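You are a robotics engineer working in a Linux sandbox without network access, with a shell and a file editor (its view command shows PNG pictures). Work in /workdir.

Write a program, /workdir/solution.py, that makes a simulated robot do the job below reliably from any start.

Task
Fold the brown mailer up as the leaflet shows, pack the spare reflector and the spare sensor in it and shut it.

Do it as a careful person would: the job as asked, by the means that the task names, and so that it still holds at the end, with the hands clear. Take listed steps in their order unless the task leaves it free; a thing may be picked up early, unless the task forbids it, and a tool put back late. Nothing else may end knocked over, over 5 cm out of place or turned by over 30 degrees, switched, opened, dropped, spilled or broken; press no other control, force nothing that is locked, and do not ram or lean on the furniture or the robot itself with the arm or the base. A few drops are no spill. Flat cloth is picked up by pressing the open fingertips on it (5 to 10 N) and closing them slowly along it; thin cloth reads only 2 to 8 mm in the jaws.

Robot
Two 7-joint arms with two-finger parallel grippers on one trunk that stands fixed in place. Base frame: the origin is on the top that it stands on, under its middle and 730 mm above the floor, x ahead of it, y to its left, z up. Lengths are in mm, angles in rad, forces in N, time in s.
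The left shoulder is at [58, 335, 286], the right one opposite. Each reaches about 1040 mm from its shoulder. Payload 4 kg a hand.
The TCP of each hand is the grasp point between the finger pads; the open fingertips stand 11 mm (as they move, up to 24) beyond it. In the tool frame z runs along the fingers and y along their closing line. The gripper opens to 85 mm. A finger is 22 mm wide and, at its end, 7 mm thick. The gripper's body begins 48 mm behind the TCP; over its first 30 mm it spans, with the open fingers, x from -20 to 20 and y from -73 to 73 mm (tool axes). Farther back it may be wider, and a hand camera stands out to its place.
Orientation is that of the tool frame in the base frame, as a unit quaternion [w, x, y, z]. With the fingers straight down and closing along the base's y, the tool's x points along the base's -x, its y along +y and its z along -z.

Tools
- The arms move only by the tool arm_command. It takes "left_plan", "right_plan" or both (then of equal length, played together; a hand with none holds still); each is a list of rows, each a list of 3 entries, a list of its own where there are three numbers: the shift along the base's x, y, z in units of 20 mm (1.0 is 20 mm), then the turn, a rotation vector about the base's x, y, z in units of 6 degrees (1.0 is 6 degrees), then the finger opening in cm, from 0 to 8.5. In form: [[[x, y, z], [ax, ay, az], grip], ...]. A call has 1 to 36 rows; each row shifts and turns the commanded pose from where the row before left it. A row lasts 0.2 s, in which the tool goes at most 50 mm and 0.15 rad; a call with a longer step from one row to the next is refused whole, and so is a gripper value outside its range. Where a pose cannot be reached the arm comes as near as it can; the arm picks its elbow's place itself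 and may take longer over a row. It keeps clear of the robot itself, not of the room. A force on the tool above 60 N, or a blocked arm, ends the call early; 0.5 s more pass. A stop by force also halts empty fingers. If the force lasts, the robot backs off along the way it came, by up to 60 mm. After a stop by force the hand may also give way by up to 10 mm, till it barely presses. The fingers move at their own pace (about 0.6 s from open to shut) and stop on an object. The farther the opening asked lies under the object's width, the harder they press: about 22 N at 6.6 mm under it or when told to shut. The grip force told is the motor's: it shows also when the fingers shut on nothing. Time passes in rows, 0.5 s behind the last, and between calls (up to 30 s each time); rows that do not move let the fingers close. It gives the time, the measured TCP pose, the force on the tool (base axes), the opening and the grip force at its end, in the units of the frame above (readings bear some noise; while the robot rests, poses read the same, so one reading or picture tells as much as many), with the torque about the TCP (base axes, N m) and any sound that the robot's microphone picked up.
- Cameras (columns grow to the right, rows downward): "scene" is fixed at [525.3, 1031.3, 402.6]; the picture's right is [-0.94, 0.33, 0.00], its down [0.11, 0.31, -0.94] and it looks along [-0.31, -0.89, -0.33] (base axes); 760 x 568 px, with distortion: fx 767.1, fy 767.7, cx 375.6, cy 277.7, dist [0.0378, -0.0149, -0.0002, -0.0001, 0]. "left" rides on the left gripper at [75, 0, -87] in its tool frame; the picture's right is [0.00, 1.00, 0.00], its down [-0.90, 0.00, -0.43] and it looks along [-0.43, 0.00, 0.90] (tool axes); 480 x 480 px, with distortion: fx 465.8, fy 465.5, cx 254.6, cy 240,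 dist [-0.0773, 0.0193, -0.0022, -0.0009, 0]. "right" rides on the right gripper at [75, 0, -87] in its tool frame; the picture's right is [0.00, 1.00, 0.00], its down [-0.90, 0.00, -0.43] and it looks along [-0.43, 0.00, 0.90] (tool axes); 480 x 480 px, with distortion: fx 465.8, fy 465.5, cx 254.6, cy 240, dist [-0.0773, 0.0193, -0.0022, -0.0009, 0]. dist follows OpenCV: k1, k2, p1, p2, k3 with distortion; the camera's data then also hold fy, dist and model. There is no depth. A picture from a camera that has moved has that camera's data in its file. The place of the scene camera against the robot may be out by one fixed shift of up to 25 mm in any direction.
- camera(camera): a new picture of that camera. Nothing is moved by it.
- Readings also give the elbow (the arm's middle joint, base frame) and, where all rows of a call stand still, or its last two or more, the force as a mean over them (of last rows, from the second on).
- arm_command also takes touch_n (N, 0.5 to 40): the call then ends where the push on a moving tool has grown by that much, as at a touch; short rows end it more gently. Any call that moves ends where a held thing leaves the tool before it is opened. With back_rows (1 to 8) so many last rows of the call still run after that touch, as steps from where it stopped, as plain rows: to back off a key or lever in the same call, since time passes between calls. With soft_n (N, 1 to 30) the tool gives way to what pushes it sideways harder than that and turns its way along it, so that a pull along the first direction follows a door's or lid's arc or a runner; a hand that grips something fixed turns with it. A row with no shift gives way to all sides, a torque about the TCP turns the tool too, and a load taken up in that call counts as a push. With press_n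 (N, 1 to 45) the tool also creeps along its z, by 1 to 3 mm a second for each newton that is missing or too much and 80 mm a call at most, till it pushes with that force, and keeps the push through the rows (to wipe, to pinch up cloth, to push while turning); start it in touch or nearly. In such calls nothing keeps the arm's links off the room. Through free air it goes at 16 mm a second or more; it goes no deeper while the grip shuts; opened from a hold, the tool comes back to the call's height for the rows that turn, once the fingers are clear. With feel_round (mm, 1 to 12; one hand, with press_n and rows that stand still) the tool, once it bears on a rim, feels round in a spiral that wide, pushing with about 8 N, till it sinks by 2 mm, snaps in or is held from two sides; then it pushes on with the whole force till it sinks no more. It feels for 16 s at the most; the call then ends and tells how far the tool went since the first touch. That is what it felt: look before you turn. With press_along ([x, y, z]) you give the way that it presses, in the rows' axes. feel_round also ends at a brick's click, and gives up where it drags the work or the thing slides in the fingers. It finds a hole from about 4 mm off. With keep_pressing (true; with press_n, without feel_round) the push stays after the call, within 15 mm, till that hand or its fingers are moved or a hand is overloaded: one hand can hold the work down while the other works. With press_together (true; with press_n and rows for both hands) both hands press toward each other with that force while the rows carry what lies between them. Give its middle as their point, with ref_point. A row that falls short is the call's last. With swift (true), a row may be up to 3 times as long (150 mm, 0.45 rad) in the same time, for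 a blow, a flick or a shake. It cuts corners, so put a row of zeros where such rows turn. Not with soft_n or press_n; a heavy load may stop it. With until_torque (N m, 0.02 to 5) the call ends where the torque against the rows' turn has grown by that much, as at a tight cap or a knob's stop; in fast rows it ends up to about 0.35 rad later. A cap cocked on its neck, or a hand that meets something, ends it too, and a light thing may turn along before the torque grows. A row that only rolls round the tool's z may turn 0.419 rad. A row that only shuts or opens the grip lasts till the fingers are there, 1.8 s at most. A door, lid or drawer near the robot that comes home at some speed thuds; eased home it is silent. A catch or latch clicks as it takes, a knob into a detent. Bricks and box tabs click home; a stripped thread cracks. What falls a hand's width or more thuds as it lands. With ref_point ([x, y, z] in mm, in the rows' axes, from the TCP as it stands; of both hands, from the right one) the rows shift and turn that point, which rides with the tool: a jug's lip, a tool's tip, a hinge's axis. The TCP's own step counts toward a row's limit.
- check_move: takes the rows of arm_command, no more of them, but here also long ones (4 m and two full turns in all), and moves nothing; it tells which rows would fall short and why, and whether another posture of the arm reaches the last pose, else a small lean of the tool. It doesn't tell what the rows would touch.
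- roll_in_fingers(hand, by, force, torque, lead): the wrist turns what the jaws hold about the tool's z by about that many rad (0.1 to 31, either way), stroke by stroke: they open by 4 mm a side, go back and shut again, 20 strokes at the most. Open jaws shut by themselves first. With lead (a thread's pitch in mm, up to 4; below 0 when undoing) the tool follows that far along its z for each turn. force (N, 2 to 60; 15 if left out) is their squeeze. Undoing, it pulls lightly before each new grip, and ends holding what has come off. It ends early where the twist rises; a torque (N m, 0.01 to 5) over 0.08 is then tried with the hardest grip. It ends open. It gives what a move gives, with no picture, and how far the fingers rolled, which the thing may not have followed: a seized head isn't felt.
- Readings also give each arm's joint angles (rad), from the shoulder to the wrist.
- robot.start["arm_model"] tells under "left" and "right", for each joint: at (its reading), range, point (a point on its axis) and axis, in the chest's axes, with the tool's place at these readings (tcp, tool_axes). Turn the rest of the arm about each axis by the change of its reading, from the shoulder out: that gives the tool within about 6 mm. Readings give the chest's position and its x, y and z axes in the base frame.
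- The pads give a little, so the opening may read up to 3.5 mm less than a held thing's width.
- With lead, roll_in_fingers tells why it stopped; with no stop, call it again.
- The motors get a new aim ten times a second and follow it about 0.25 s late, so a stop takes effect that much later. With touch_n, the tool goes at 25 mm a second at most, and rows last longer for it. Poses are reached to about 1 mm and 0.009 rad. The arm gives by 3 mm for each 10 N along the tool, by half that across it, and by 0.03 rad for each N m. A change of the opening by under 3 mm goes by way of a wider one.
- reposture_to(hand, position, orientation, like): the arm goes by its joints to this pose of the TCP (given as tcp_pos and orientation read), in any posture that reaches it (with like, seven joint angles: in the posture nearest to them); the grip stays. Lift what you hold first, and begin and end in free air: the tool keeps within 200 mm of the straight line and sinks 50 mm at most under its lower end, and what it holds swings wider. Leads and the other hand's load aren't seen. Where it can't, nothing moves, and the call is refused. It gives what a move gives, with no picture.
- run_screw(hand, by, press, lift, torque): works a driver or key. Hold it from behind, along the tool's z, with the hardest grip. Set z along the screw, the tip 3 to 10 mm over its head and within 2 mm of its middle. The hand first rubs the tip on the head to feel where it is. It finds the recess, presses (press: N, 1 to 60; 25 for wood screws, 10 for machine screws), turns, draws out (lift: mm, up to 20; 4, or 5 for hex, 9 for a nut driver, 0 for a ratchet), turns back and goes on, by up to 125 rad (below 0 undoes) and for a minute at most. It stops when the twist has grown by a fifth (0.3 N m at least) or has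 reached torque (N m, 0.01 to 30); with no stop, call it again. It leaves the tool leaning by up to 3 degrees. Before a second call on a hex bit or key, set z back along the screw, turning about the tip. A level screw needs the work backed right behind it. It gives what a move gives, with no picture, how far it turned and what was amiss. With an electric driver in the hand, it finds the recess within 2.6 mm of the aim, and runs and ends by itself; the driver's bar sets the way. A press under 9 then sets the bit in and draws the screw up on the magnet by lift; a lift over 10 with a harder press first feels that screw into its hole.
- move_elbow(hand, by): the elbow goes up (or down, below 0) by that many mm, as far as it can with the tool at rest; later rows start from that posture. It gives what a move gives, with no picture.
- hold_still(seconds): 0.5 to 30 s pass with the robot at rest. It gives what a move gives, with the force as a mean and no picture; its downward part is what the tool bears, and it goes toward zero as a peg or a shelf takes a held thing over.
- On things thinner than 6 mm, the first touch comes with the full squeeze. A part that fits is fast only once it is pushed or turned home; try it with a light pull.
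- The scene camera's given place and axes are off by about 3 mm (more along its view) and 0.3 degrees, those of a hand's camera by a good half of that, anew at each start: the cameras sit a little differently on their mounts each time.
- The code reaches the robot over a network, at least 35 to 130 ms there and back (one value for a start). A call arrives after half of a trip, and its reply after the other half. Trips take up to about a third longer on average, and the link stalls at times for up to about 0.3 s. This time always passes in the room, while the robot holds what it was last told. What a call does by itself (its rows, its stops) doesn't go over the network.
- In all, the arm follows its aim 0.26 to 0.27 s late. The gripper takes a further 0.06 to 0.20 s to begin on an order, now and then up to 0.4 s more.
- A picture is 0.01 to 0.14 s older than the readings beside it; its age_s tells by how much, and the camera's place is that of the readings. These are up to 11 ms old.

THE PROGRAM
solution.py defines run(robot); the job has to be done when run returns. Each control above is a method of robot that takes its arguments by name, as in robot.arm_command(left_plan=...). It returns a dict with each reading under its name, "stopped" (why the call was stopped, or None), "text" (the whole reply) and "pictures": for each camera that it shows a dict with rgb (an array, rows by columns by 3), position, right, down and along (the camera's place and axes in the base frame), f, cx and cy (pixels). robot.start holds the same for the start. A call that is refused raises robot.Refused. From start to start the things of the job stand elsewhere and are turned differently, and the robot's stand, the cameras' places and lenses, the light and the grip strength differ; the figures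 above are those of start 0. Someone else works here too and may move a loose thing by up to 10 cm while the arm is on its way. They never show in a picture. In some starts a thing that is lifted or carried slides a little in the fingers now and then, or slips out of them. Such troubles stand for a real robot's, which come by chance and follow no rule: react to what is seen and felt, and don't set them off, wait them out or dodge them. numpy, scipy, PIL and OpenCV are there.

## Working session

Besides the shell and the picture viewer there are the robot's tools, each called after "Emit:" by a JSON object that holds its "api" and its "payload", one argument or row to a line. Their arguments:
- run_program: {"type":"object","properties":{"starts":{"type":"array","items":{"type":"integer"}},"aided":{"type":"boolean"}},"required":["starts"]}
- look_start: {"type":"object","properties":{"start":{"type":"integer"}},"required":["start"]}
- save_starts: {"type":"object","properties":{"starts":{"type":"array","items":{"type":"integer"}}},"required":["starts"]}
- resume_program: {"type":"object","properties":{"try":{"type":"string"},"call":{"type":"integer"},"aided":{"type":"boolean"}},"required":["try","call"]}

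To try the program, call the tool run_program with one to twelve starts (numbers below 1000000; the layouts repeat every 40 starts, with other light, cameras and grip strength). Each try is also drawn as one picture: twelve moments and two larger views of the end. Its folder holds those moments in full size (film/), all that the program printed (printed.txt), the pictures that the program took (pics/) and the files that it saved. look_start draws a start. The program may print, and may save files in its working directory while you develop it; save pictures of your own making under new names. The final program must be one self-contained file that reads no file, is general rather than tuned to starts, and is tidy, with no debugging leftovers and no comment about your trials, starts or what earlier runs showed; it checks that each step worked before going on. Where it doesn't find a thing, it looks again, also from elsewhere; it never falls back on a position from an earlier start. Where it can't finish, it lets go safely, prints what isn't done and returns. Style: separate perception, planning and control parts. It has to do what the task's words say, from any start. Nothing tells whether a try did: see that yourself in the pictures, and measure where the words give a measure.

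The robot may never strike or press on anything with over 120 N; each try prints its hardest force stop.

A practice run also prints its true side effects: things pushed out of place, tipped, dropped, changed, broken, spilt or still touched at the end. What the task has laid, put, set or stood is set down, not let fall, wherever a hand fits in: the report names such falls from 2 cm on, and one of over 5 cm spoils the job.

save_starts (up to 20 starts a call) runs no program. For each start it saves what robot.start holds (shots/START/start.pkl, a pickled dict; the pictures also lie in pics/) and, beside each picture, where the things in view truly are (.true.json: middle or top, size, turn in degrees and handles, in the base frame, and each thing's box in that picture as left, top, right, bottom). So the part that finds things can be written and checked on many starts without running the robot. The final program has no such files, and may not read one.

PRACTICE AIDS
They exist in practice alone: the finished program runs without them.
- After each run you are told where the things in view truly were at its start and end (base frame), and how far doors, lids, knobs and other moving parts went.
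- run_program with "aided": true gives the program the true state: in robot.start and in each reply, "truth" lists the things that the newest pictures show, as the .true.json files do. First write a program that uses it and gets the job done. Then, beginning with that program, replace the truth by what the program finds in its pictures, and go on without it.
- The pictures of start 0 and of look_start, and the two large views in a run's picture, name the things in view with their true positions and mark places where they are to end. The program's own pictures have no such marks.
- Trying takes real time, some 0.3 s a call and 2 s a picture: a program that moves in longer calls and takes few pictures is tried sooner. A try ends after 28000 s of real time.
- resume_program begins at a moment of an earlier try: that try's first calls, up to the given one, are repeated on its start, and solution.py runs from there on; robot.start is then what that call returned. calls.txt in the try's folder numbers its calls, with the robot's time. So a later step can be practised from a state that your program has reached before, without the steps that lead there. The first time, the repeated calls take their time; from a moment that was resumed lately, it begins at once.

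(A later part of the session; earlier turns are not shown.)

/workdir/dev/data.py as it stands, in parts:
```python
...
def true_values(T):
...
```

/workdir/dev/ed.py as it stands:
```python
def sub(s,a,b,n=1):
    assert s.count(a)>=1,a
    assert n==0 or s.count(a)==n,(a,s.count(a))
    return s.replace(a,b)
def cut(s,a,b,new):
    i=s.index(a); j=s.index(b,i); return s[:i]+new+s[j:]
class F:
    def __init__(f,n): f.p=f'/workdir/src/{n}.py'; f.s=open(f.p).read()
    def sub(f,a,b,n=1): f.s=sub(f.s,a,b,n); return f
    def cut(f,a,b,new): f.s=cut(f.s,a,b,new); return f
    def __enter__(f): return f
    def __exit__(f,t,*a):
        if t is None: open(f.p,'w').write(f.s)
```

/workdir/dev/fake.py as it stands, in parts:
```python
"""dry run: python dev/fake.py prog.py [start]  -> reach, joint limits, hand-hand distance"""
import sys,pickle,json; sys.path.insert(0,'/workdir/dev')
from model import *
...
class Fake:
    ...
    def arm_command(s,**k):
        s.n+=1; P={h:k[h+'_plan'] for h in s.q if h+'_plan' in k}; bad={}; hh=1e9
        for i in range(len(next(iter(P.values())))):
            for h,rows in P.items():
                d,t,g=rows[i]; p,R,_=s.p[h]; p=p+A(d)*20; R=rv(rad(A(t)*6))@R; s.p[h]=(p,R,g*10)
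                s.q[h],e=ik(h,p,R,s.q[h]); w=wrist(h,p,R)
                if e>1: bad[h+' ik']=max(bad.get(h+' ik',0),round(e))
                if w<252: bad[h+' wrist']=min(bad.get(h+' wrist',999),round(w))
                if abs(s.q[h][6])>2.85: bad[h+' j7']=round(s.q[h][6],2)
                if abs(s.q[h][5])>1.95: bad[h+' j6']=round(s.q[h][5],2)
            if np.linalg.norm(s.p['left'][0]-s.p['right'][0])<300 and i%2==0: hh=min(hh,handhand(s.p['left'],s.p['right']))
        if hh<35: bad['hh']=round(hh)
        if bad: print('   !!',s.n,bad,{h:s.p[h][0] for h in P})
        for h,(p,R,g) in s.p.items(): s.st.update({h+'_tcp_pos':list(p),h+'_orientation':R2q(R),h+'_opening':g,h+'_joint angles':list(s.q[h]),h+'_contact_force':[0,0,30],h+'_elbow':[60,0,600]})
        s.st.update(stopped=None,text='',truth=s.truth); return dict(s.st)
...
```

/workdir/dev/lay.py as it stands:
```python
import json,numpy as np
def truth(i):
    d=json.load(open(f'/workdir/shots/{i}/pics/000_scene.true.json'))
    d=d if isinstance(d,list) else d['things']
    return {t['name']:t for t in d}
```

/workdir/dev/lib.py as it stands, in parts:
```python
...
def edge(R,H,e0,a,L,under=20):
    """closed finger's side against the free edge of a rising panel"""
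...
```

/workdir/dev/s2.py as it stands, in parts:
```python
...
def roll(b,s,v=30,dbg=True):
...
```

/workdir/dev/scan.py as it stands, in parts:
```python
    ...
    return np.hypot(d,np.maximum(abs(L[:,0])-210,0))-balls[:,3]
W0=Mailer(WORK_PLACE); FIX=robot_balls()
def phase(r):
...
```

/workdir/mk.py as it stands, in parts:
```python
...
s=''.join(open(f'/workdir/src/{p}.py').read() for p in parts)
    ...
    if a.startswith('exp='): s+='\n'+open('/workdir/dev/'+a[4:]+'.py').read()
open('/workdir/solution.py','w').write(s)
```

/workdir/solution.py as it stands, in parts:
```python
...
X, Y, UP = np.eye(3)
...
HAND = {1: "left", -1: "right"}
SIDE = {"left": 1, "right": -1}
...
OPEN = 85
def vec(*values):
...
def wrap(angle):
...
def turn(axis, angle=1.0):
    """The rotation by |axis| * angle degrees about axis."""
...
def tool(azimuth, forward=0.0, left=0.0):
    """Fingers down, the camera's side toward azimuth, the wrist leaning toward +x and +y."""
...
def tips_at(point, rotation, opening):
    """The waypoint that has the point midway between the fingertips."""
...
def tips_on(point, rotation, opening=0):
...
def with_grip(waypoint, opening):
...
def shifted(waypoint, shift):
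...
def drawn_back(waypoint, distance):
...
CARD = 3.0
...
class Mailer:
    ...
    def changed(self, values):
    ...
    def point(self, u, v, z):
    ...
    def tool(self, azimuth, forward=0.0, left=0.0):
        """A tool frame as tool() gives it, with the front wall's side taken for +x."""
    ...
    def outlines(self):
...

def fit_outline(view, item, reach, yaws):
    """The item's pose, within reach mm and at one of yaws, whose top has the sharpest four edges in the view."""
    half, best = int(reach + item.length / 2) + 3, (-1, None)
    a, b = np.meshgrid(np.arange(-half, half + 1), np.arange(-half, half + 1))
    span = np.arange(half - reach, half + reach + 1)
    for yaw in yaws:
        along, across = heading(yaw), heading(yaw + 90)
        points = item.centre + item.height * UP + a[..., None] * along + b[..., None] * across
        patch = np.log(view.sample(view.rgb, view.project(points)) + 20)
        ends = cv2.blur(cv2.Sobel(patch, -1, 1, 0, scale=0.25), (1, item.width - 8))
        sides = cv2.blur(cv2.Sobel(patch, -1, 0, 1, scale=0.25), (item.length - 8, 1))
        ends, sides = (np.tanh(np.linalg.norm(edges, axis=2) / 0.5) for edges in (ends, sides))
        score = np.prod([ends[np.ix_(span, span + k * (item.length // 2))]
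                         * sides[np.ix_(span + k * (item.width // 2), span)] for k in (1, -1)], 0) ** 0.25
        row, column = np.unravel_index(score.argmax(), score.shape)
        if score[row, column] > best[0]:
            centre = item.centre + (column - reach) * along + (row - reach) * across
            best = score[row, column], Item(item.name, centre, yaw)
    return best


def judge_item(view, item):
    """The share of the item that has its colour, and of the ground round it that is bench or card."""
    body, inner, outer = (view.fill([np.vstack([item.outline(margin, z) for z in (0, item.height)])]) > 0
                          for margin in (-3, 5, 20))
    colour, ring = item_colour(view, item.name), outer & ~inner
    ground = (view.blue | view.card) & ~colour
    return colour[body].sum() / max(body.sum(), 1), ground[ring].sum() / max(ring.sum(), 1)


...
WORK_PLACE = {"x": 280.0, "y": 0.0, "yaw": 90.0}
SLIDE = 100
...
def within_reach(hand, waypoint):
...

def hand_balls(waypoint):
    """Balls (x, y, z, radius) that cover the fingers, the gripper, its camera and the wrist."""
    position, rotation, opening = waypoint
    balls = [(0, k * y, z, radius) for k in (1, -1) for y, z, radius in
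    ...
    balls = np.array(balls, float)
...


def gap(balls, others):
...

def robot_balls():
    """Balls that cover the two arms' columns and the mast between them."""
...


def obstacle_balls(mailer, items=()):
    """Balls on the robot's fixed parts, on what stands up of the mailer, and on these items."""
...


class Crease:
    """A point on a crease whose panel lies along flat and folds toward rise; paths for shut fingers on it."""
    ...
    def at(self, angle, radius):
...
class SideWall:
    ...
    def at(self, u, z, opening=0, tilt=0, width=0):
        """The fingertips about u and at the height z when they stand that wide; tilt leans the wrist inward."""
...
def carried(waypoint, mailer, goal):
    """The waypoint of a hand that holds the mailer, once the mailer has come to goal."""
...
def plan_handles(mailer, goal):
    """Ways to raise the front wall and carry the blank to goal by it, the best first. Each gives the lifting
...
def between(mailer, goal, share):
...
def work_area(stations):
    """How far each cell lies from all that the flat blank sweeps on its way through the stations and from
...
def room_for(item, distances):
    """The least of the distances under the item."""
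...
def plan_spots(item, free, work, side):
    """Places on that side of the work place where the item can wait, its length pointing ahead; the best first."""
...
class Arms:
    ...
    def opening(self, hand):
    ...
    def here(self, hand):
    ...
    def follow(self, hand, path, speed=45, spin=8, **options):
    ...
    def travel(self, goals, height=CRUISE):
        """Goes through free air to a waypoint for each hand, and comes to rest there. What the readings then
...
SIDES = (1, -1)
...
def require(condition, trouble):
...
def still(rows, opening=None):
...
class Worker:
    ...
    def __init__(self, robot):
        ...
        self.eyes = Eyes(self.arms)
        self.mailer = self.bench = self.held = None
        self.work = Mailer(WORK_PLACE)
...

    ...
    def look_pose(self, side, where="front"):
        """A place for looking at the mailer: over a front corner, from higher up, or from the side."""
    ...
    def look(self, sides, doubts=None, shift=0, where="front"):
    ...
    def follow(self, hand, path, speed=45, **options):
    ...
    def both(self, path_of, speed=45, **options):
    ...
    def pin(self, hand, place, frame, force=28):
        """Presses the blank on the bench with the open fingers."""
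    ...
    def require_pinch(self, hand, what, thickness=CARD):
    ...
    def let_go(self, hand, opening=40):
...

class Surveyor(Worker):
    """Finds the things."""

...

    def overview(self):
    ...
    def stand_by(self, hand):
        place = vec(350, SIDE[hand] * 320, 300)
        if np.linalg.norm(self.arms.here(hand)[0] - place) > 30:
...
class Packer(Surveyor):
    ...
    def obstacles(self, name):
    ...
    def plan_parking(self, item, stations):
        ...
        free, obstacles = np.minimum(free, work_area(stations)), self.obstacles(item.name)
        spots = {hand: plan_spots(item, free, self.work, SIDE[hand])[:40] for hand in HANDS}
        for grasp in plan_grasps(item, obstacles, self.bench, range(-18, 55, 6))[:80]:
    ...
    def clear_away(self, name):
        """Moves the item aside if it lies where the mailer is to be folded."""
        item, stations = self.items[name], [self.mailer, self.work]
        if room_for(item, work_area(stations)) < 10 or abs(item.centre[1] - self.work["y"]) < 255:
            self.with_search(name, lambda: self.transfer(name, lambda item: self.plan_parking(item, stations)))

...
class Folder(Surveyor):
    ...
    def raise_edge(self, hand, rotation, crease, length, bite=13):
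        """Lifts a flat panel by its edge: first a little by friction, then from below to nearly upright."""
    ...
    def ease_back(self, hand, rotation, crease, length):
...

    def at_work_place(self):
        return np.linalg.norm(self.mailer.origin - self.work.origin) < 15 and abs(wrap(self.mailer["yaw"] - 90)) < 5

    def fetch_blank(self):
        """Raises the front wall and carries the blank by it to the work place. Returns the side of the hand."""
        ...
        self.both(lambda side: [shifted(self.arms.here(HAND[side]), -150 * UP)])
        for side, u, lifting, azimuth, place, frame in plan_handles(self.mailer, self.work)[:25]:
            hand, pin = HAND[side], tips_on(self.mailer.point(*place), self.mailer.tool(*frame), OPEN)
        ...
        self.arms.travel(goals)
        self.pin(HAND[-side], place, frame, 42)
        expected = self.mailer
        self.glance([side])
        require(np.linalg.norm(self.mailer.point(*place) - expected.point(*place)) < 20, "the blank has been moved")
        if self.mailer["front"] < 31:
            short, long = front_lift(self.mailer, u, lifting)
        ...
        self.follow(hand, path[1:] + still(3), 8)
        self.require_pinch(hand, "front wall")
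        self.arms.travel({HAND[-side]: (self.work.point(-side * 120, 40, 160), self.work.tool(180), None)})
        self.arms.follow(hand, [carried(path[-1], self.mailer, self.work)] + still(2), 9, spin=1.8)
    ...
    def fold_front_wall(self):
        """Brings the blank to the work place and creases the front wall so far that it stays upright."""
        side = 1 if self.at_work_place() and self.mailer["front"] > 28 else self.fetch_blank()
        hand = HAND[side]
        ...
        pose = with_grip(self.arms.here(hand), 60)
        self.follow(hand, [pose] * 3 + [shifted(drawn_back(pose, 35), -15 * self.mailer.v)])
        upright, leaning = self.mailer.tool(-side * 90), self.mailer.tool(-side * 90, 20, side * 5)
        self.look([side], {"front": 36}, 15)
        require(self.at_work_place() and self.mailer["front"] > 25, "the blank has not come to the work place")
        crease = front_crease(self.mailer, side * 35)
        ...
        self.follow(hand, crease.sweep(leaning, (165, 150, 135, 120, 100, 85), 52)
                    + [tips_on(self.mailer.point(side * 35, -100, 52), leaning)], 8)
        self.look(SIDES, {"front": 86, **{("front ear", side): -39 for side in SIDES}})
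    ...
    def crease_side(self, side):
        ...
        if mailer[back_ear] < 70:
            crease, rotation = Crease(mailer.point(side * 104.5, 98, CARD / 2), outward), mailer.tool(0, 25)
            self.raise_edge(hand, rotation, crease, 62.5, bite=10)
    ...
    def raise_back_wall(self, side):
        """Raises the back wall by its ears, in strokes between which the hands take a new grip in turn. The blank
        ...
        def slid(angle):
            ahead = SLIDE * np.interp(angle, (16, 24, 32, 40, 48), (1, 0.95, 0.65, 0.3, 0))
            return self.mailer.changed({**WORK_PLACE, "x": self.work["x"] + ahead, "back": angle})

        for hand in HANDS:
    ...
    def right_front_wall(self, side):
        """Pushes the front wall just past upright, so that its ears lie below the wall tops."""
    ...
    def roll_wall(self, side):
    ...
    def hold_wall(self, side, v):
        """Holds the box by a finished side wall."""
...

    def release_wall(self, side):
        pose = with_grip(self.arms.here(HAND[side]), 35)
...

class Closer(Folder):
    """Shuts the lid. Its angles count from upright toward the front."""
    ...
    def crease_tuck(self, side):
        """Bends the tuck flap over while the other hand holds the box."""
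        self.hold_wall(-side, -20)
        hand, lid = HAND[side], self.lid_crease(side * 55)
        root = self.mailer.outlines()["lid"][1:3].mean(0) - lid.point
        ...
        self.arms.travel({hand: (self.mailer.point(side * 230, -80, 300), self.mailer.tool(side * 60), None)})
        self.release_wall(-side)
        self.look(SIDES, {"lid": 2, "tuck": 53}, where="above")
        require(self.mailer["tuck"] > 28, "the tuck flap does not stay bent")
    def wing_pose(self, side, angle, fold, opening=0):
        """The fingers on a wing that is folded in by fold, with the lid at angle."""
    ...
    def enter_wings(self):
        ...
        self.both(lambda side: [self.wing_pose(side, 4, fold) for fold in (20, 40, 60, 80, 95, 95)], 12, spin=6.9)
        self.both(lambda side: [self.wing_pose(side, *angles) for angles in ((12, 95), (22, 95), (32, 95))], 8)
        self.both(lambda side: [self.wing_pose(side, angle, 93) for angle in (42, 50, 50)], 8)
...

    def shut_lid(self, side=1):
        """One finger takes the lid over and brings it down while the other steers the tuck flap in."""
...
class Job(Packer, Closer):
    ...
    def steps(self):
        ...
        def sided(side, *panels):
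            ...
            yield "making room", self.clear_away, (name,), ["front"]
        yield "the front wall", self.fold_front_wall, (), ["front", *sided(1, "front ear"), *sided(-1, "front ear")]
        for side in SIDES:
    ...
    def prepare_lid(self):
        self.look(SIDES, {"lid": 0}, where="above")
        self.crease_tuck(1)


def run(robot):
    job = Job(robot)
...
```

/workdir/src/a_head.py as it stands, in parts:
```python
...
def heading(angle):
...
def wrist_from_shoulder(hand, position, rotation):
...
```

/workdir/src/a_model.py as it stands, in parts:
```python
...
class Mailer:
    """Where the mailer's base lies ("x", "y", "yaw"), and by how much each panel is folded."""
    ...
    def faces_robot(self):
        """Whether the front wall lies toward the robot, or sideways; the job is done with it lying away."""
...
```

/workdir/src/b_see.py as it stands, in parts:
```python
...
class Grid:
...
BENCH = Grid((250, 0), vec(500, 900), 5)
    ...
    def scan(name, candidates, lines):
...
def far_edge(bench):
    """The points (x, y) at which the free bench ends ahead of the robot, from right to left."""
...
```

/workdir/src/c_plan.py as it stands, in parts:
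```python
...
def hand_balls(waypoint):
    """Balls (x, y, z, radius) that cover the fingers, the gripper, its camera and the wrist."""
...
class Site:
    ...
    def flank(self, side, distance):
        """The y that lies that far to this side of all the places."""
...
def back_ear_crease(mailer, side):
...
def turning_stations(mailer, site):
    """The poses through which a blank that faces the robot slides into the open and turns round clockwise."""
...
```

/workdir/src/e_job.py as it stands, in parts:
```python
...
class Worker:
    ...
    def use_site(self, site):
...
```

```bash
cd /workdir && python3 - <<'E'
import sys; sys.path.insert(0,'dev')
from ed import F
with F('e_job') as f:
    f.sub("self.bench","self.site.bench",0)
    f.sub("obstacle_balls(","self.site.obstacles(",0)
    f.sub("plan_spots(item, free, self.work, SIDE[hand])","plan_spots(item, free, self.site, SIDE[hand])")
    f.sub("place = vec(350, SIDE[hand] * 320, 300)","place = vec(350, self.site.flank(SIDE[hand], 320), 300)")
    f.sub('''        item, stations = self.items[name], [self.mailer, self.work]
        if room_for(item, work_area(stations)) < 10 or abs(item.centre[1] - self.work["y"]) < 255:
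''','''        item, site = self.items[name], self.site
        stations = [self.mailer, *turning_stations(self.mailer, site), site.places["flat"]]
        if room_for(item, work_area(stations)) < 10 or site.flank(-1, 255) < item.centre[1] < site.flank(1, 255):
''')
    f.cut("    def at_work_place(self):","    def fetch_blank",'''    def lies_at(self, stage):
        place = self.site.places[stage]
        return np.linalg.norm(self.mailer.origin - place.origin) < 15 and abs(wrap(self.mailer["yaw"] - 90)) < 5

    def pin_and_check(self, side, place, frame):
        """Pins the blank hard with one hand, while the hand of this side looks whether it still lies as it did."""
        self.pin(HAND[-side], place, frame, 42)
        expected = self.mailer
        self.glance([side])
        require(np.linalg.norm(self.mailer.point(*place) - expected.point(*place)) < 20, "the blank has been moved")

    def carry(self, hand, stations):
        """Slides the mailer through the stations by what this hand holds of it."""
        pose = self.arms.here(hand)
        self.arms.follow(hand, [carried(pose, self.mailer, station) for station in stations] + still(2), 9, spin=1.8)
        self.mailer = self.mailer.changed(stations[-1].place())

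    def turn_blank(self):
        """Raises a back ear of a blank that faces the robot, and turns the blank round by it."""
        if not self.mailer.faces_robot():
            return
        ear, place = ("back ear", -1), (70, 98, CARD)
        frames = [(180, lean) for lean in (0, -12, -20)
                  if within_reach("right", tips_on(self.mailer.point(*place), self.mailer.tool(180, lean), OPEN))]
        require(frames, "the right hand cannot pin the blank")
        self.arms.travel({"left": self.look_pose(1)})
        self.pin_and_check(1, place, frames[0])
        crease, rotation = back_ear_crease(self.mailer, -1), self.mailer.tool(180)
        if self.mailer[ear] < 31:
            self.raise_edge("left", rotation, crease, 62.5, bite=10)
            self.ease_back("left", rotation, crease, 62.5)
        path = [tips_at(crease.at(angle, 32), rotation, opening) for angle, opening in ((42, 76), (62, 44), (78, 20), (90, 0))]
        self.arms.travel({"left": drawn_back(path[0], 55)}, 110)
        self.follow("left", path + still(3), 8)
        self.require_pinch("left", "back ear")
        self.stand_by("right")
        self.carry("left", turning_stations(self.mailer, self.site))
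        self.let_go("left", 70)
        self.look(SIDES, {ear: 43}, 15)
        require(not self.mailer.faces_robot(), "the blank has not turned round")

''')
    f.sub("plan_handles(self.mailer, self.work)","plan_handles(self.mailer, self.site)")
    f.sub('''        self.pin(HAND[-side], place, frame, 42)
        expected = self.mailer
        self.glance([side])
        require(np.linalg.norm(self.mailer.point(*place) - expected.point(*place)) < 20, "the blank has been moved")
        if self.mailer["front"] < 31:''','''        self.pin_and_check(side, place, frame)
        if self.mailer["front"] < 31:''')
    f.cut("        self.arms.travel({HAND[-side]: (self.work.point(-side * 120","        self.require_pinch(hand, \"front wall\")\n        return side",'''        goal = self.site.places["flat"]
        self.arms.travel({HAND[-side]: (goal.point(-side * 120, 40, 160), goal.tool(180), None)})
        self.carry(hand, [goal])
''')
    f.sub('''side = 1 if self.at_work_place() and''','''side = self.site.lead if self.lies_at("flat") and''')
    f.sub("self.at_work_place()",'self.lies_at("flat")')
    f.sub('''        self.follow(hand, [pose] * 3 + [shifted(drawn_back(pose, 35), -15 * self.mailer.v)])
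        upright, leaning = self.mailer.tool(-side * 90), self.mailer.tool(-side * 90, 20, side * 5)
''','''        upright, leaning = self.mailer.tool(-side * 90), self.mailer.tool(-side * 90, 20, side * 5)
        self.follow(hand, [pose] * 3 + [(pose[0] + 35 * UP - 22 * self.mailer.v, turn(self.mailer.u, -8) @ pose[1], None)])
''')
    f.sub("[tips_on(self.mailer.point(side * 35, -100, 52), leaning)], 8)","[tips_on(self.mailer.point(side * 35, -100, 52), upright)], 8)")
    f.sub("Crease(mailer.point(side * 104.5, 98, CARD / 2), outward), mailer.tool(0, 25)","back_ear_crease(mailer, side), mailer.tool(0, 25)")
    f.sub('''            ahead = SLIDE * np.interp(angle, (16, 24, 32, 40, 48), (1, 0.95, 0.65, 0.3, 0))
            return self.mailer.changed({**WORK_PLACE, "x": self.work["x"] + ahead, "back": angle})
''','''            share = np.interp(angle, (16, 24, 32, 40, 48), (1, 0.95, 0.65, 0.3, 0))
            place = between(self.site.places["flat"], self.site.places["rising"], share).place()
            return self.mailer.changed({**place, "back": angle})
''')
    f.cut("    def release_wall","class Closer",'''    def slide_box(self, side, stage):
        """Slides the box by its held side wall to the place for that stage, unless it lies near there."""
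        goal = self.site.places[stage]
        if np.linalg.norm(goal.origin - self.mailer.origin) > 25:
            self.stand_by(HAND[-side])
            self.carry(HAND[side], [goal])

    def release_wall(self, side):
        pose = with_grip(self.arms.here(HAND[side]), 35)
        self.follow(HAND[side], [pose] * 3 + [shifted(pose, 100 * UP)])

    def close_first_side(self, side):
        self.raise_back_wall(side)
        self.right_front_wall(side)
        self.roll_wall(side)

    def close_second_side(self, side):
        self.hold_wall(-side, 25)
        if self.arms.opening(HAND[side]) < 14:
            self.let_go(HAND[side])
        self.mailer = self.mailer.changed({"back": 85, "front": 87})
        self.look([side], shift=10)
        self.roll_wall(side)
        self.slide_box(-side, "wings")
        self.release_wall(-side)
        upright = {("outer", k): 90 for k in SIDES}
        self.look(SIDES, upright)
        require(min(self.mailer[wall] for wall in upright) > 72, "a side wall has sprung open")
        self.mailer = self.mailer.changed(upright)


''')
    f.sub('''        self.hold_wall(-side, -20)
        hand, lid =''','''        self.look(SIDES, {"lid": 0}, where="above")
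        self.hold_wall(-side, -20)
        self.slide_box(-side, "tuck")
        hand, lid =''')
    f.sub('''        self.release_wall(-side)
        self.look(SIDES, {"lid": 2''','''        self.slide_box(-side, "wings")
        self.release_wall(-side)
        self.look(SIDES, {"lid": 2''')
    f.sub('''        self.both(lambda side: [self.wing_pose(side, *angles) for angles in ((12, 95)''','''        slide = self.site.places["shut"].origin - self.site.places["wings"].origin
        if slide.any():
            self.mailer = self.mailer.changed({"x": self.mailer["x"] + slide[0], "y": self.mailer["y"] + slide[1]})
            self.both(lambda side: [self.wing_pose(side, 4, 95)] * 2, 7)
        self.both(lambda side: [self.wing_pose(side, *angles) for angles in ((12, 95)''')
    f.sub("def shut_lid(self, side=1):","def shut_lid(self, side):")
    f.cut('''        yield "the front wall", self.fold''','''def run(robot)''','''        lead = self.site.lead
        yield "turning the blank round", self.turn_blank, (), sided(-1, "back ear")
        yield "the front wall", self.fold_front_wall, (), ["front", *sided(1, "front ear"), *sided(-1, "front ear")]
        for side in SIDES:
            yield "the ears", self.crease_side, (side,), sided(side, "front ear", "back ear", "inner")
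        yield "the first side wall", self.close_first_side, (lead,), ["back", *sided(lead, "outer", "top", "inner")]
        yield "the second side wall", self.close_second_side, (-lead,), sided(-lead, "outer", "top", "inner")
        for name in self.items:
            yield f"packing the {name}", self.pack, (name,), ["lid"]
        yield "the tuck flap", self.crease_tuck, (lead,), ["lid", "tuck"]
        yield "shutting the lid", self.shut_lid, (lead,), ["lid", "tuck", *sided(1, "wing"), *sided(-1, "wing")]


''')
E
cat > dev/dry.py <<'E'
"""dry run of solution.py without perception: reach, joint limits, hand-hand distance, easel and wall.  N or N:dx:dy:dyaw"""
import sys; sys.path.insert(0,'/workdir/dev')
from fake import Fake
from lay import truth
from data import true_values
import numpy as np
for arg in sys.argv[1:]:
    n,*off=map(int,arg.split(':'))
    G={}; exec(compile(open('/workdir/solution.py').read(),'sol','exec'),G); T=truth(n); print('start',arg)
    f=Fake(n,(280,0,90)); f.check_move=lambda **k:dict(text='ok'); f.truth=f.start['truth']=[]
    rev=n in(3,9); WALL=640
    def local(P):
        e=T['leaflet']; return (P-G['vec'](*e['centre'][:2],0))@G['turn'](G['UP'],e['yaw'])
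    def easel_gap(balls):
        L=local(balls[:,:3]); a=L[:,1]+96.5; z=L[:,2]; s=G['unit'](G['vec'](190,265)); t=np.clip(a*s[0]+z*s[1],0,326)
        d=np.hypot(a-t*s[0],z-t*s[1]); d=np.where((a*s[1]-z*s[0]>0)&(z<265)&(a>0),0,d)
        return (np.hypot(d,np.maximum(abs(L[:,0])-210,0))-balls[:,3]).min()
    def survey(s):
        s.overview(); v=true_values(T)
        for k,d in zip(('x','y','yaw'),off): v[k]+=d
        s.mailer=G['Mailer'](v); P=G['BENCH'].points; b=(P[...,0]<(WALL if rev else 350))&(P[...,0]>-60)
        if rev:
            L=local(P); b&=~((L[...,0]<210)&(L[...,1]>-96)); b&=(L[...,0]<915)&(P[...,1]<T['leaflet']['centre'][1]+240)
        s.use_site(G['Site'](b,rev)); print({k:(round(p['x']),round(p['y'])) for k,p in s.site.places.items()})
        s.items={k:G['Item'](k,T['spare '+k]['centre'],T['spare '+k]['yaw']) for k in G['Item'].SIZES if 'spare '+k in T}
    def glance(s,sides,doubts=None,shift=0): s.mailer=s.mailer.changed(doubts or {})
    G['Surveyor'].survey=survey; G['Worker'].glance=glance; G['Eyes'].view=lambda s,h:None
    G['fit_outline']=lambda v,it,*a:(1,it); G['judge_item']=lambda *a:(1,1)
    sw=G['Folder'].seat_wall; G['Folder'].seat_wall=lambda s,h,w:sw(s,h,w) or True
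    cy=G['Folder'].carry
    def carry(s,h,st):
        if rev:
            A=[s.mailer]+[s.mailer.changed(x.place()) for x in st]; g=[]
            for a,b in zip(A,A[1:]):
                for k in np.linspace(0,1,5):
                    P=np.vstack([np.linspace(p,q,8) for o in G['between'](a,b,k).outlines().values() for p,q in zip(o,np.roll(o,1,0))]); g.append(easel_gap(np.c_[P,0*P[:,0]]))
            print('   carry: card-easel',round(g[0]),round(min(g)))
        cy(s,h,st)
    G['Folder'].carry=carry
    def req(c,t):
        if not c and not any(w in t for w in('missed','bear','click')): print('   req',t)
    G['require']=req
    op=G['Arms'].opening; G['Arms'].opening=lambda s,h:op(s,h)+(8 if op(s,h) in(43,33) else 0)
    ac=f.arm_command; FIX=G['robot_balls']()
    def hook(h,p,R,g,bad):
        b=G['hand_balls']((p,R,g)); v={'robot':G['gap'](b,FIX)}
        if rev: v.update(easel=easel_gap(b),wall=WALL-(b[:,0]+b[:,3]).max())
        for k,e in v.items():
            if e<10: bad[h+' '+k]=min(bad.get(h+' '+k,99),round(e))
    f.hook=hook
    def arm(**k):
        import io,contextlib
        o=io.StringIO()
        with contextlib.redirect_stdout(o): r=ac(**k)
        for h in('left_plan','right_plan'):
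            for row in k.get(h,[]): assert np.linalg.norm(row[0])<=2.5 and np.linalg.norm(row[1])*6<=8.59 and 0<=row[2]<=8.5,row
        f.rows+=len(k.get('left_plan') or k.get('right_plan'))+3
        if o.getvalue():
            fr=sys._getframe(1)
            while fr.f_code.co_name in("move","follow","both","travel","look","go","feel"): fr=fr.f_back
            print(fr.f_code.co_name,fr.f_lineno,o.getvalue().strip().replace('np.float64','').replace('array',''))
        return r
    f.arm_command=arm; f.rows=0
    G['run'](f); print('calls',f.n,'time',f.rows*.2)
E
sed -i 's/                if e>1: bad/                s.hook(h,p,R,g*10,bad)\n                if e>1: bad/' dev/fake.py
python3 mk.py && python3 dev/dry.py 9 3; grep "handle\|grasp" log.txt; rm -f step*.pkl
```

```text
start 9
{'flat': (375, -260), 'rising': (440, -260), 'wings': (285, -150), 'tuck': (240, -140), 'shut': (175, -160)}
   carry: card-easel 21 0
   carry: card-easel 0 0
fold_front_wall 1589 !! 45 {'hh': 28} {'right': ([ 412.8, -297.1,   61.1])}
fold_front_wall 1592 !! 46 {'hh': 28} {'right': ([ 398.3, -297.1,   27.4])}
fold_front_wall 1593 !! 47 {'hh': 29} {'right': ([ 475. , -295. ,   76.2])}
fold_front_wall 1595 !! 48 {'hh': 28} {'left': ([ 460., -110.,  250.]), 'right': ([ 460., -410.,  250.])}
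crease_side 1613 !! 60 {'hh': 9} {'left': ([ 287.2, -200.8,   33.9])}
crease_side 1614 !! 61 {'hh': 10} {'left': ([ 287.2, -119.5,   72.4])}
raise_edge 1489 !! 62 {'left easel': -6} {'left': ([365. ,  -7. ,  30.9])}
raise_edge 1490 !! 63 {'left easel': -11} {'left': ([365. , -24. ,  22.9])}
raise_edge 1491 !! 64 {'left easel': 3} {'left': ([365. , -41.2,  65. ])}
raise_edge 1493 !! 65 {'left easel': -9} {'left': ([365. ,   2. ,  27.9])}
raise_edge 1495 !! 66 {'left easel': -8} {'left': ([365. , -58.6,  69.4])}
ease_back 1498 !! 67 {'left easel': -6} {'left': ([365. ,  -8.5,  30. ])}
crease_side 1613 !! 80 {'hh': 10} {'right': ([ 287.2, -319.2,   33.9])}
crease_side 1614 !! 81 {'hh': 11} {'right': ([ 287.2, -400.5,   72.4])}
go_home 1162 !! 89 {'left j6': (1.97)} {'left': ([424.4, -77.8, 330. ])}
pinch_ears 1633 !! 92 {'right wrist': 249} {'left': ([ 294.5, -155.5,   51.5]), 'right': ([ 294.5, -364.5,   51.5])}
close_second_side 1738 !! 143 {'left j6': (1.95)} {'left': ([ 460., -110.,  250.])}
bend_wall_over 1672 !! 144 {'left easel': -7} {'left': ([352.1,  -4.8,  30.2])}
bend_wall_over 1673 !! 145 {'left easel': -3} {'left': ([ 352.1, -182.3,  110.8])}
   carry: card-easel 140 62
crease_tuck 1756 !! 190 {'right j6': (1.95), 'left j6': (1.95)} {'left': ([405., -10., 390.]), 'right': ([ 405., -290.,  390.])}
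stand_by 1351 !! 193 {'right j6': (2.02)} {'right': ([ 350., -580.,  300.])}
   carry: card-easel 62 62
   carry: card-easel 101 62
leave_wing 1805 !! 210 {'left j6': (1.98)} {'left': ([259. , -63.5, 106.4])}
shut_lid 1833 !! 229 {'hh': 19} {'right': ([ 224.2, -160. ,  100.7])}
shut_lid 1834 !! 230 {'hh': 17} {'right': ([ 224.2, -160. ,   83.7])}
shut_lid 1835 !! 231 {'hh': 18} {'left': ([125.9, -30. , 189.7]), 'right': ([ 224.2, -290. ,  183.7])}
Done: the mailer is folded, packed and shut.
calls 235 time 640.6
start 3
{'flat': (375, -150), 'rising': (440, -150), 'wings': (285, -150), 'tuck': (240, -140), 'shut': (175, -160)}
   carry: card-easel 48 34
   carry: card-easel 34 34
fold_front_wall 1589 !! 52 {'hh': 28} {'right': ([ 412.8, -187.1,   61.1])}
fold_front_wall 1592 !! 53 {'hh': 28} {'right': ([ 398.3, -187.1,   27.4])}
fold_front_wall 1593 !! 54 {'hh': 29} {'right': ([ 475. , -185. ,   76.2])}
fold_front_wall 1595 !! 55 {'hh': 28} {'left': ([460.,   0., 250.]), 'right': ([ 460., -300.,  250.])}
crease_side 1613 !! 67 {'hh': 9} {'left': ([287.2, -90.8,  33.9])}
crease_side 1614 !! 68 {'hh': 10} {'left': ([287.2,  -9.5,  72.4])}
crease_side 1613 !! 87 {'hh': 10} {'right': ([ 287.2, -209.2,   33.9])}
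crease_side 1614 !! 88 {'hh': 11} {'right': ([ 287.2, -290.5,   72.4])}
go_home 1162 !! 96 {'left j6': (1.96)} {'left': ([460.,  -0., 330.])}
   carry: card-easel 242 242
   carry: card-easel 248 248
crease_tuck 1768 !! 202 {'right j6': (1.98)} {'right': ([ 150.6, -195. ,  295.3])}
crease_tuck 1772 !! 204 {'right j6': (2.04)} {'right': ([ 156.1, -195. ,  183.8])}
crease_tuck 1774 !! 205 {'right j6': (2.04)} {'right': ([ 280.3, -195. ,  247.6])}
crease_tuck 1776 !! 206 {'right j6': (1.97)} {'right': ([ 320., -370.,  300.])}
   carry: card-easel 252 248
leave_wing 1805 !! 217 {'left j6': (1.99)} {'left': ([259. , -63.5, 106.4])}
shut_lid 1833 !! 236 {'hh': 19} {'right': ([ 224.2, -160. ,  100.7])}
shut_lid 1834 !! 237 {'hh': 17} {'right': ([ 224.2, -160. ,   83.7])}
shut_lid 1835 !! 238 {'hh': 18} {'left': ([125.9, -30. , 189.7]), 'right': ([ 224.2, -290. ,  183.7])}
Done: the mailer is folded, packed and shut.
calls 242 time 653.2
grasp reflector right 180 18 0 0 0 [ 269.6 -465.    61.1]
handle -1 -40 (0, 0, 0) 90 (-40, 45, 3.0) (-180, 0)
grasp reflector right 0 10 0 0 0 [ 282.6 -181.9  112.4]
grasp sensor left 180 10 0 0 0 [ 282.9 -112.5  114. ]
```

```bash
cd /workdir && python3 - <<'E'
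import sys; sys.path.insert(0,'dev')
from ed import F
with F('b_see') as f:
    f.cut('def far_edge','\n\0' if False else '    return np.array([(xs[row]','''def far_edge(bench):
    """The points (x, y) at which the free bench ends ahead of the robot, from right to left."""
    lengths = binary_fill_holes(bench)[:, BENCH.points[0, :, 0] >= 280].cumprod(1).sum(1)
''')
    f.sub("    return np.array([(xs[row].max(), y) for row, y in zip(bench, ys) if row.sum() > 40])","    return np.column_stack([280 + BENCH.cell * (lengths - 0.5), BENCH.points[:, 0, 1]])[lengths > 0]")
with F('a_head') as f:
    f.sub("from scipy.spatial","from scipy.ndimage import binary_fill_holes\nfrom scipy.spatial")
with F('c_plan') as f:
    f.sub("np.percentile(edge[:, 0], 75)","np.percentile(edge[:, 0], 85)")
E
python3 mk.py && python3 dev/dry.py 9 14 | grep -v "'hh'"; grep "handle\|grasp" log.txt; rm -f step*.pkl; python3 mk.py stop=4
```

```text
start 9
{'flat': (378, -290), 'rising': (440, -290), 'wings': (285, -150), 'tuck': (242, -140), 'shut': (178, -160)}
   carry: card-easel 21 2
   carry: card-easel 17 0
raise_edge 1494 !! 65 {'left easel': 6} {'left': ([367.5, -28. ,  27.9])}
close_second_side 1739 !! 143 {'left j6': (1.96)} {'left': ([ 451. , -128.9,  250. ])}
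   carry: card-easel 170 62
crease_tuck 1757 !! 190 {'left j6': (1.96)} {'left': ([405., -10., 390.]), 'right': ([ 405., -290.,  390.])}
   carry: card-easel 62 62
   carry: card-easel 98 62
leave_wing 1806 !! 210 {'left j6': (1.99)} {'left': ([261.5, -63.5, 106.4])}
Done: the mailer is folded, packed and shut.
calls 235 time 641.4000000000001
start 14
{'flat': (280, 0), 'rising': (380, 0), 'wings': (280, 0), 'tuck': (280, 0), 'shut': (280, 0)}
leave_wing 1806 !! 190 {'right j6': (2.0)} {'right': ([364. , -96.5, 106.4])}
leave_wing 1806 !! 195 {'left j6': (1.96)} {'left': ([364. ,  96.5, 106.4])}
Done: the mailer is folded, packed and shut.
calls 215 time 554.4
handle 1 40 (0, 0, 0) -90 (40, 45, 3.0) (180, 0)
grasp reflector left 0 34 0 0 0 [283.3  31.9 113.2]
grasp sensor right 180 42 0 0 0 [ 276.  -320.    61.8]
grasp sensor right 0 10 0 0 0 [277.9 -37.5 114. ]
```

```bash
cd /workdir && python3 - <<'E'
import sys
sys.argv=['x']; src=open('/workdir/dev/scan.py').read().replace("W0=Mailer(WORK_PLACE)","W0=Mailer(dict(x=280,y=0,yaw=90))"); open('/workdir/dev/scan.py','w').write(src); exec(src)
def cg(m):
    P=np.vstack([np.linspace(p,q,12) for o in m.outlines().values() for p,q in zip(o,np.roll(o,1,0))]); return easel_gap(np.c_[P,0*P[:,0]],9).min()
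m0=Mailer(dict(x=130,y=-121,yaw=-91)); pin=tips_at(back_ear_crease(m0,-1).at(90,32),m0.tool(180),0)
for a,b,end in (((-125,45),(30,35),95),((-135,40),(40,15),95),((-140,40),(45,15),100),((-150,45),(55,10),100)):
    o=[]
    for share in np.linspace(0,1,21):
        yaw=-91-share*((-91-end)%360); mid=vec(378,-290,0)+vec(*a,0)+max(2.5*share-1.5,0)*vec(*b,0); x,y,_=mid-60*heading(yaw+90)
        m=Mailer(dict(x=x,y=y,yaw=yaw)); w=carried(pin,m0,m)
        o.append(f"{cg(m):.0f}/{np.linalg.norm(wrist_from_shoulder('left',*w[:2])):.0f}/{gap(hand_balls(w),FIX):.0f}")
    print(a,b,end,(round(x),round(y)),' '.join(o[2:]))
E
```

```text
(-125, 45) (30, 35) 95 (343, -205) 77/560/201 48/575/202 40/592/201 35/609/200 24/625/197 13/641/194 43/657/189 39/671/184 47/683/177 63/695/163 76/704/147 80/709/134 78/712/119 70/713/104 56/711/88 35/707/74 15/700/60 1/692/50 17/681/40
(-135, 40) (40, 15) 95 (343, -230) 88/559/191 60/575/191 50/592/191 45/608/189 35/625/187 21/641/183 47/656/179 49/671/174 55/684/167 69/695/153 83/705/138 90/713/126 91/719/113 83/722/99 68/723/85 50/722/72 30/718/59 22/713/47 20/705/39
(-140, 40) (45, 15) 100 (342, -225) 95/556/186 66/572/187 52/587/186 50/604/185 41/620/183 26/636/179 39/651/175 55/665/170 55/678/165 64/690/153 79/700/138 89/708/128 92/715/117 87/720/104 75/722/92 57/722/79 38/720/66 22/716/55 30/709/46
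(-150, 45) (55, 10) 100 (342, -225) 104/548/180 74/563/180 56/578/179 53/595/178 46/611/175 32/627/172 33/642/167 61/656/162 55/669/156 63/681/142 78/691/128 88/701/119 92/709/109 88/715/98 78/718/86 59/719/75 39/718/64 22/715/54 30/709/46
```

```bash
cd /workdir && ls && wc -l src/*.py && cat mk.py
```

```text
L.sh
dev
keep
log.txt
mk.py
mk.sh
pics
runs
shots
solution.py
src
start0
tab.py
  143 src/a_head.py
   98 src/a_model.py
   83 src/b_items.py
  291 src/b_see.py
  170 src/c_control.py
  342 src/c_plan.py
   60 src/dbg.py
  693 src/e_job.py
 1880 total
"""mk.py [final] [cheat] [stop=N] [resume=RUN:STEP]"""
import sys,re,pickle
A=sys.argv[1:]; final='final' in A
parts=['a_head','a_model']+([] if final else ['dbg'])+['b_see','b_items','c_plan','c_control','e_job']
s=''.join(open(f'/workdir/src/{p}.py').read() for p in parts)
if final: s=''.join(l for l in s.splitlines(True) if '#DBG' not in l)
if 'cheat' in A: s=s.replace('CHEAT=False','CHEAT=True')
for a in A:
    if a.startswith('stop='): s=s.replace('STOP=None','STOP='+a[5:])
    if a.startswith('resume='):
        r,i=a[7:].split(':'); b=open(f'/workdir/runs/{r}/step{i}.pkl','rb').read(); print('try',r,'call',pickle.loads(b)['call'])
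        s=s.replace('RESUME=None','RESUME='+repr(b))
for a in A:
    if a.startswith('exp='): s+='\n'+open('/workdir/dev/'+a[4:]+'.py').read()
open('/workdir/solution.py','w').write(s)
```

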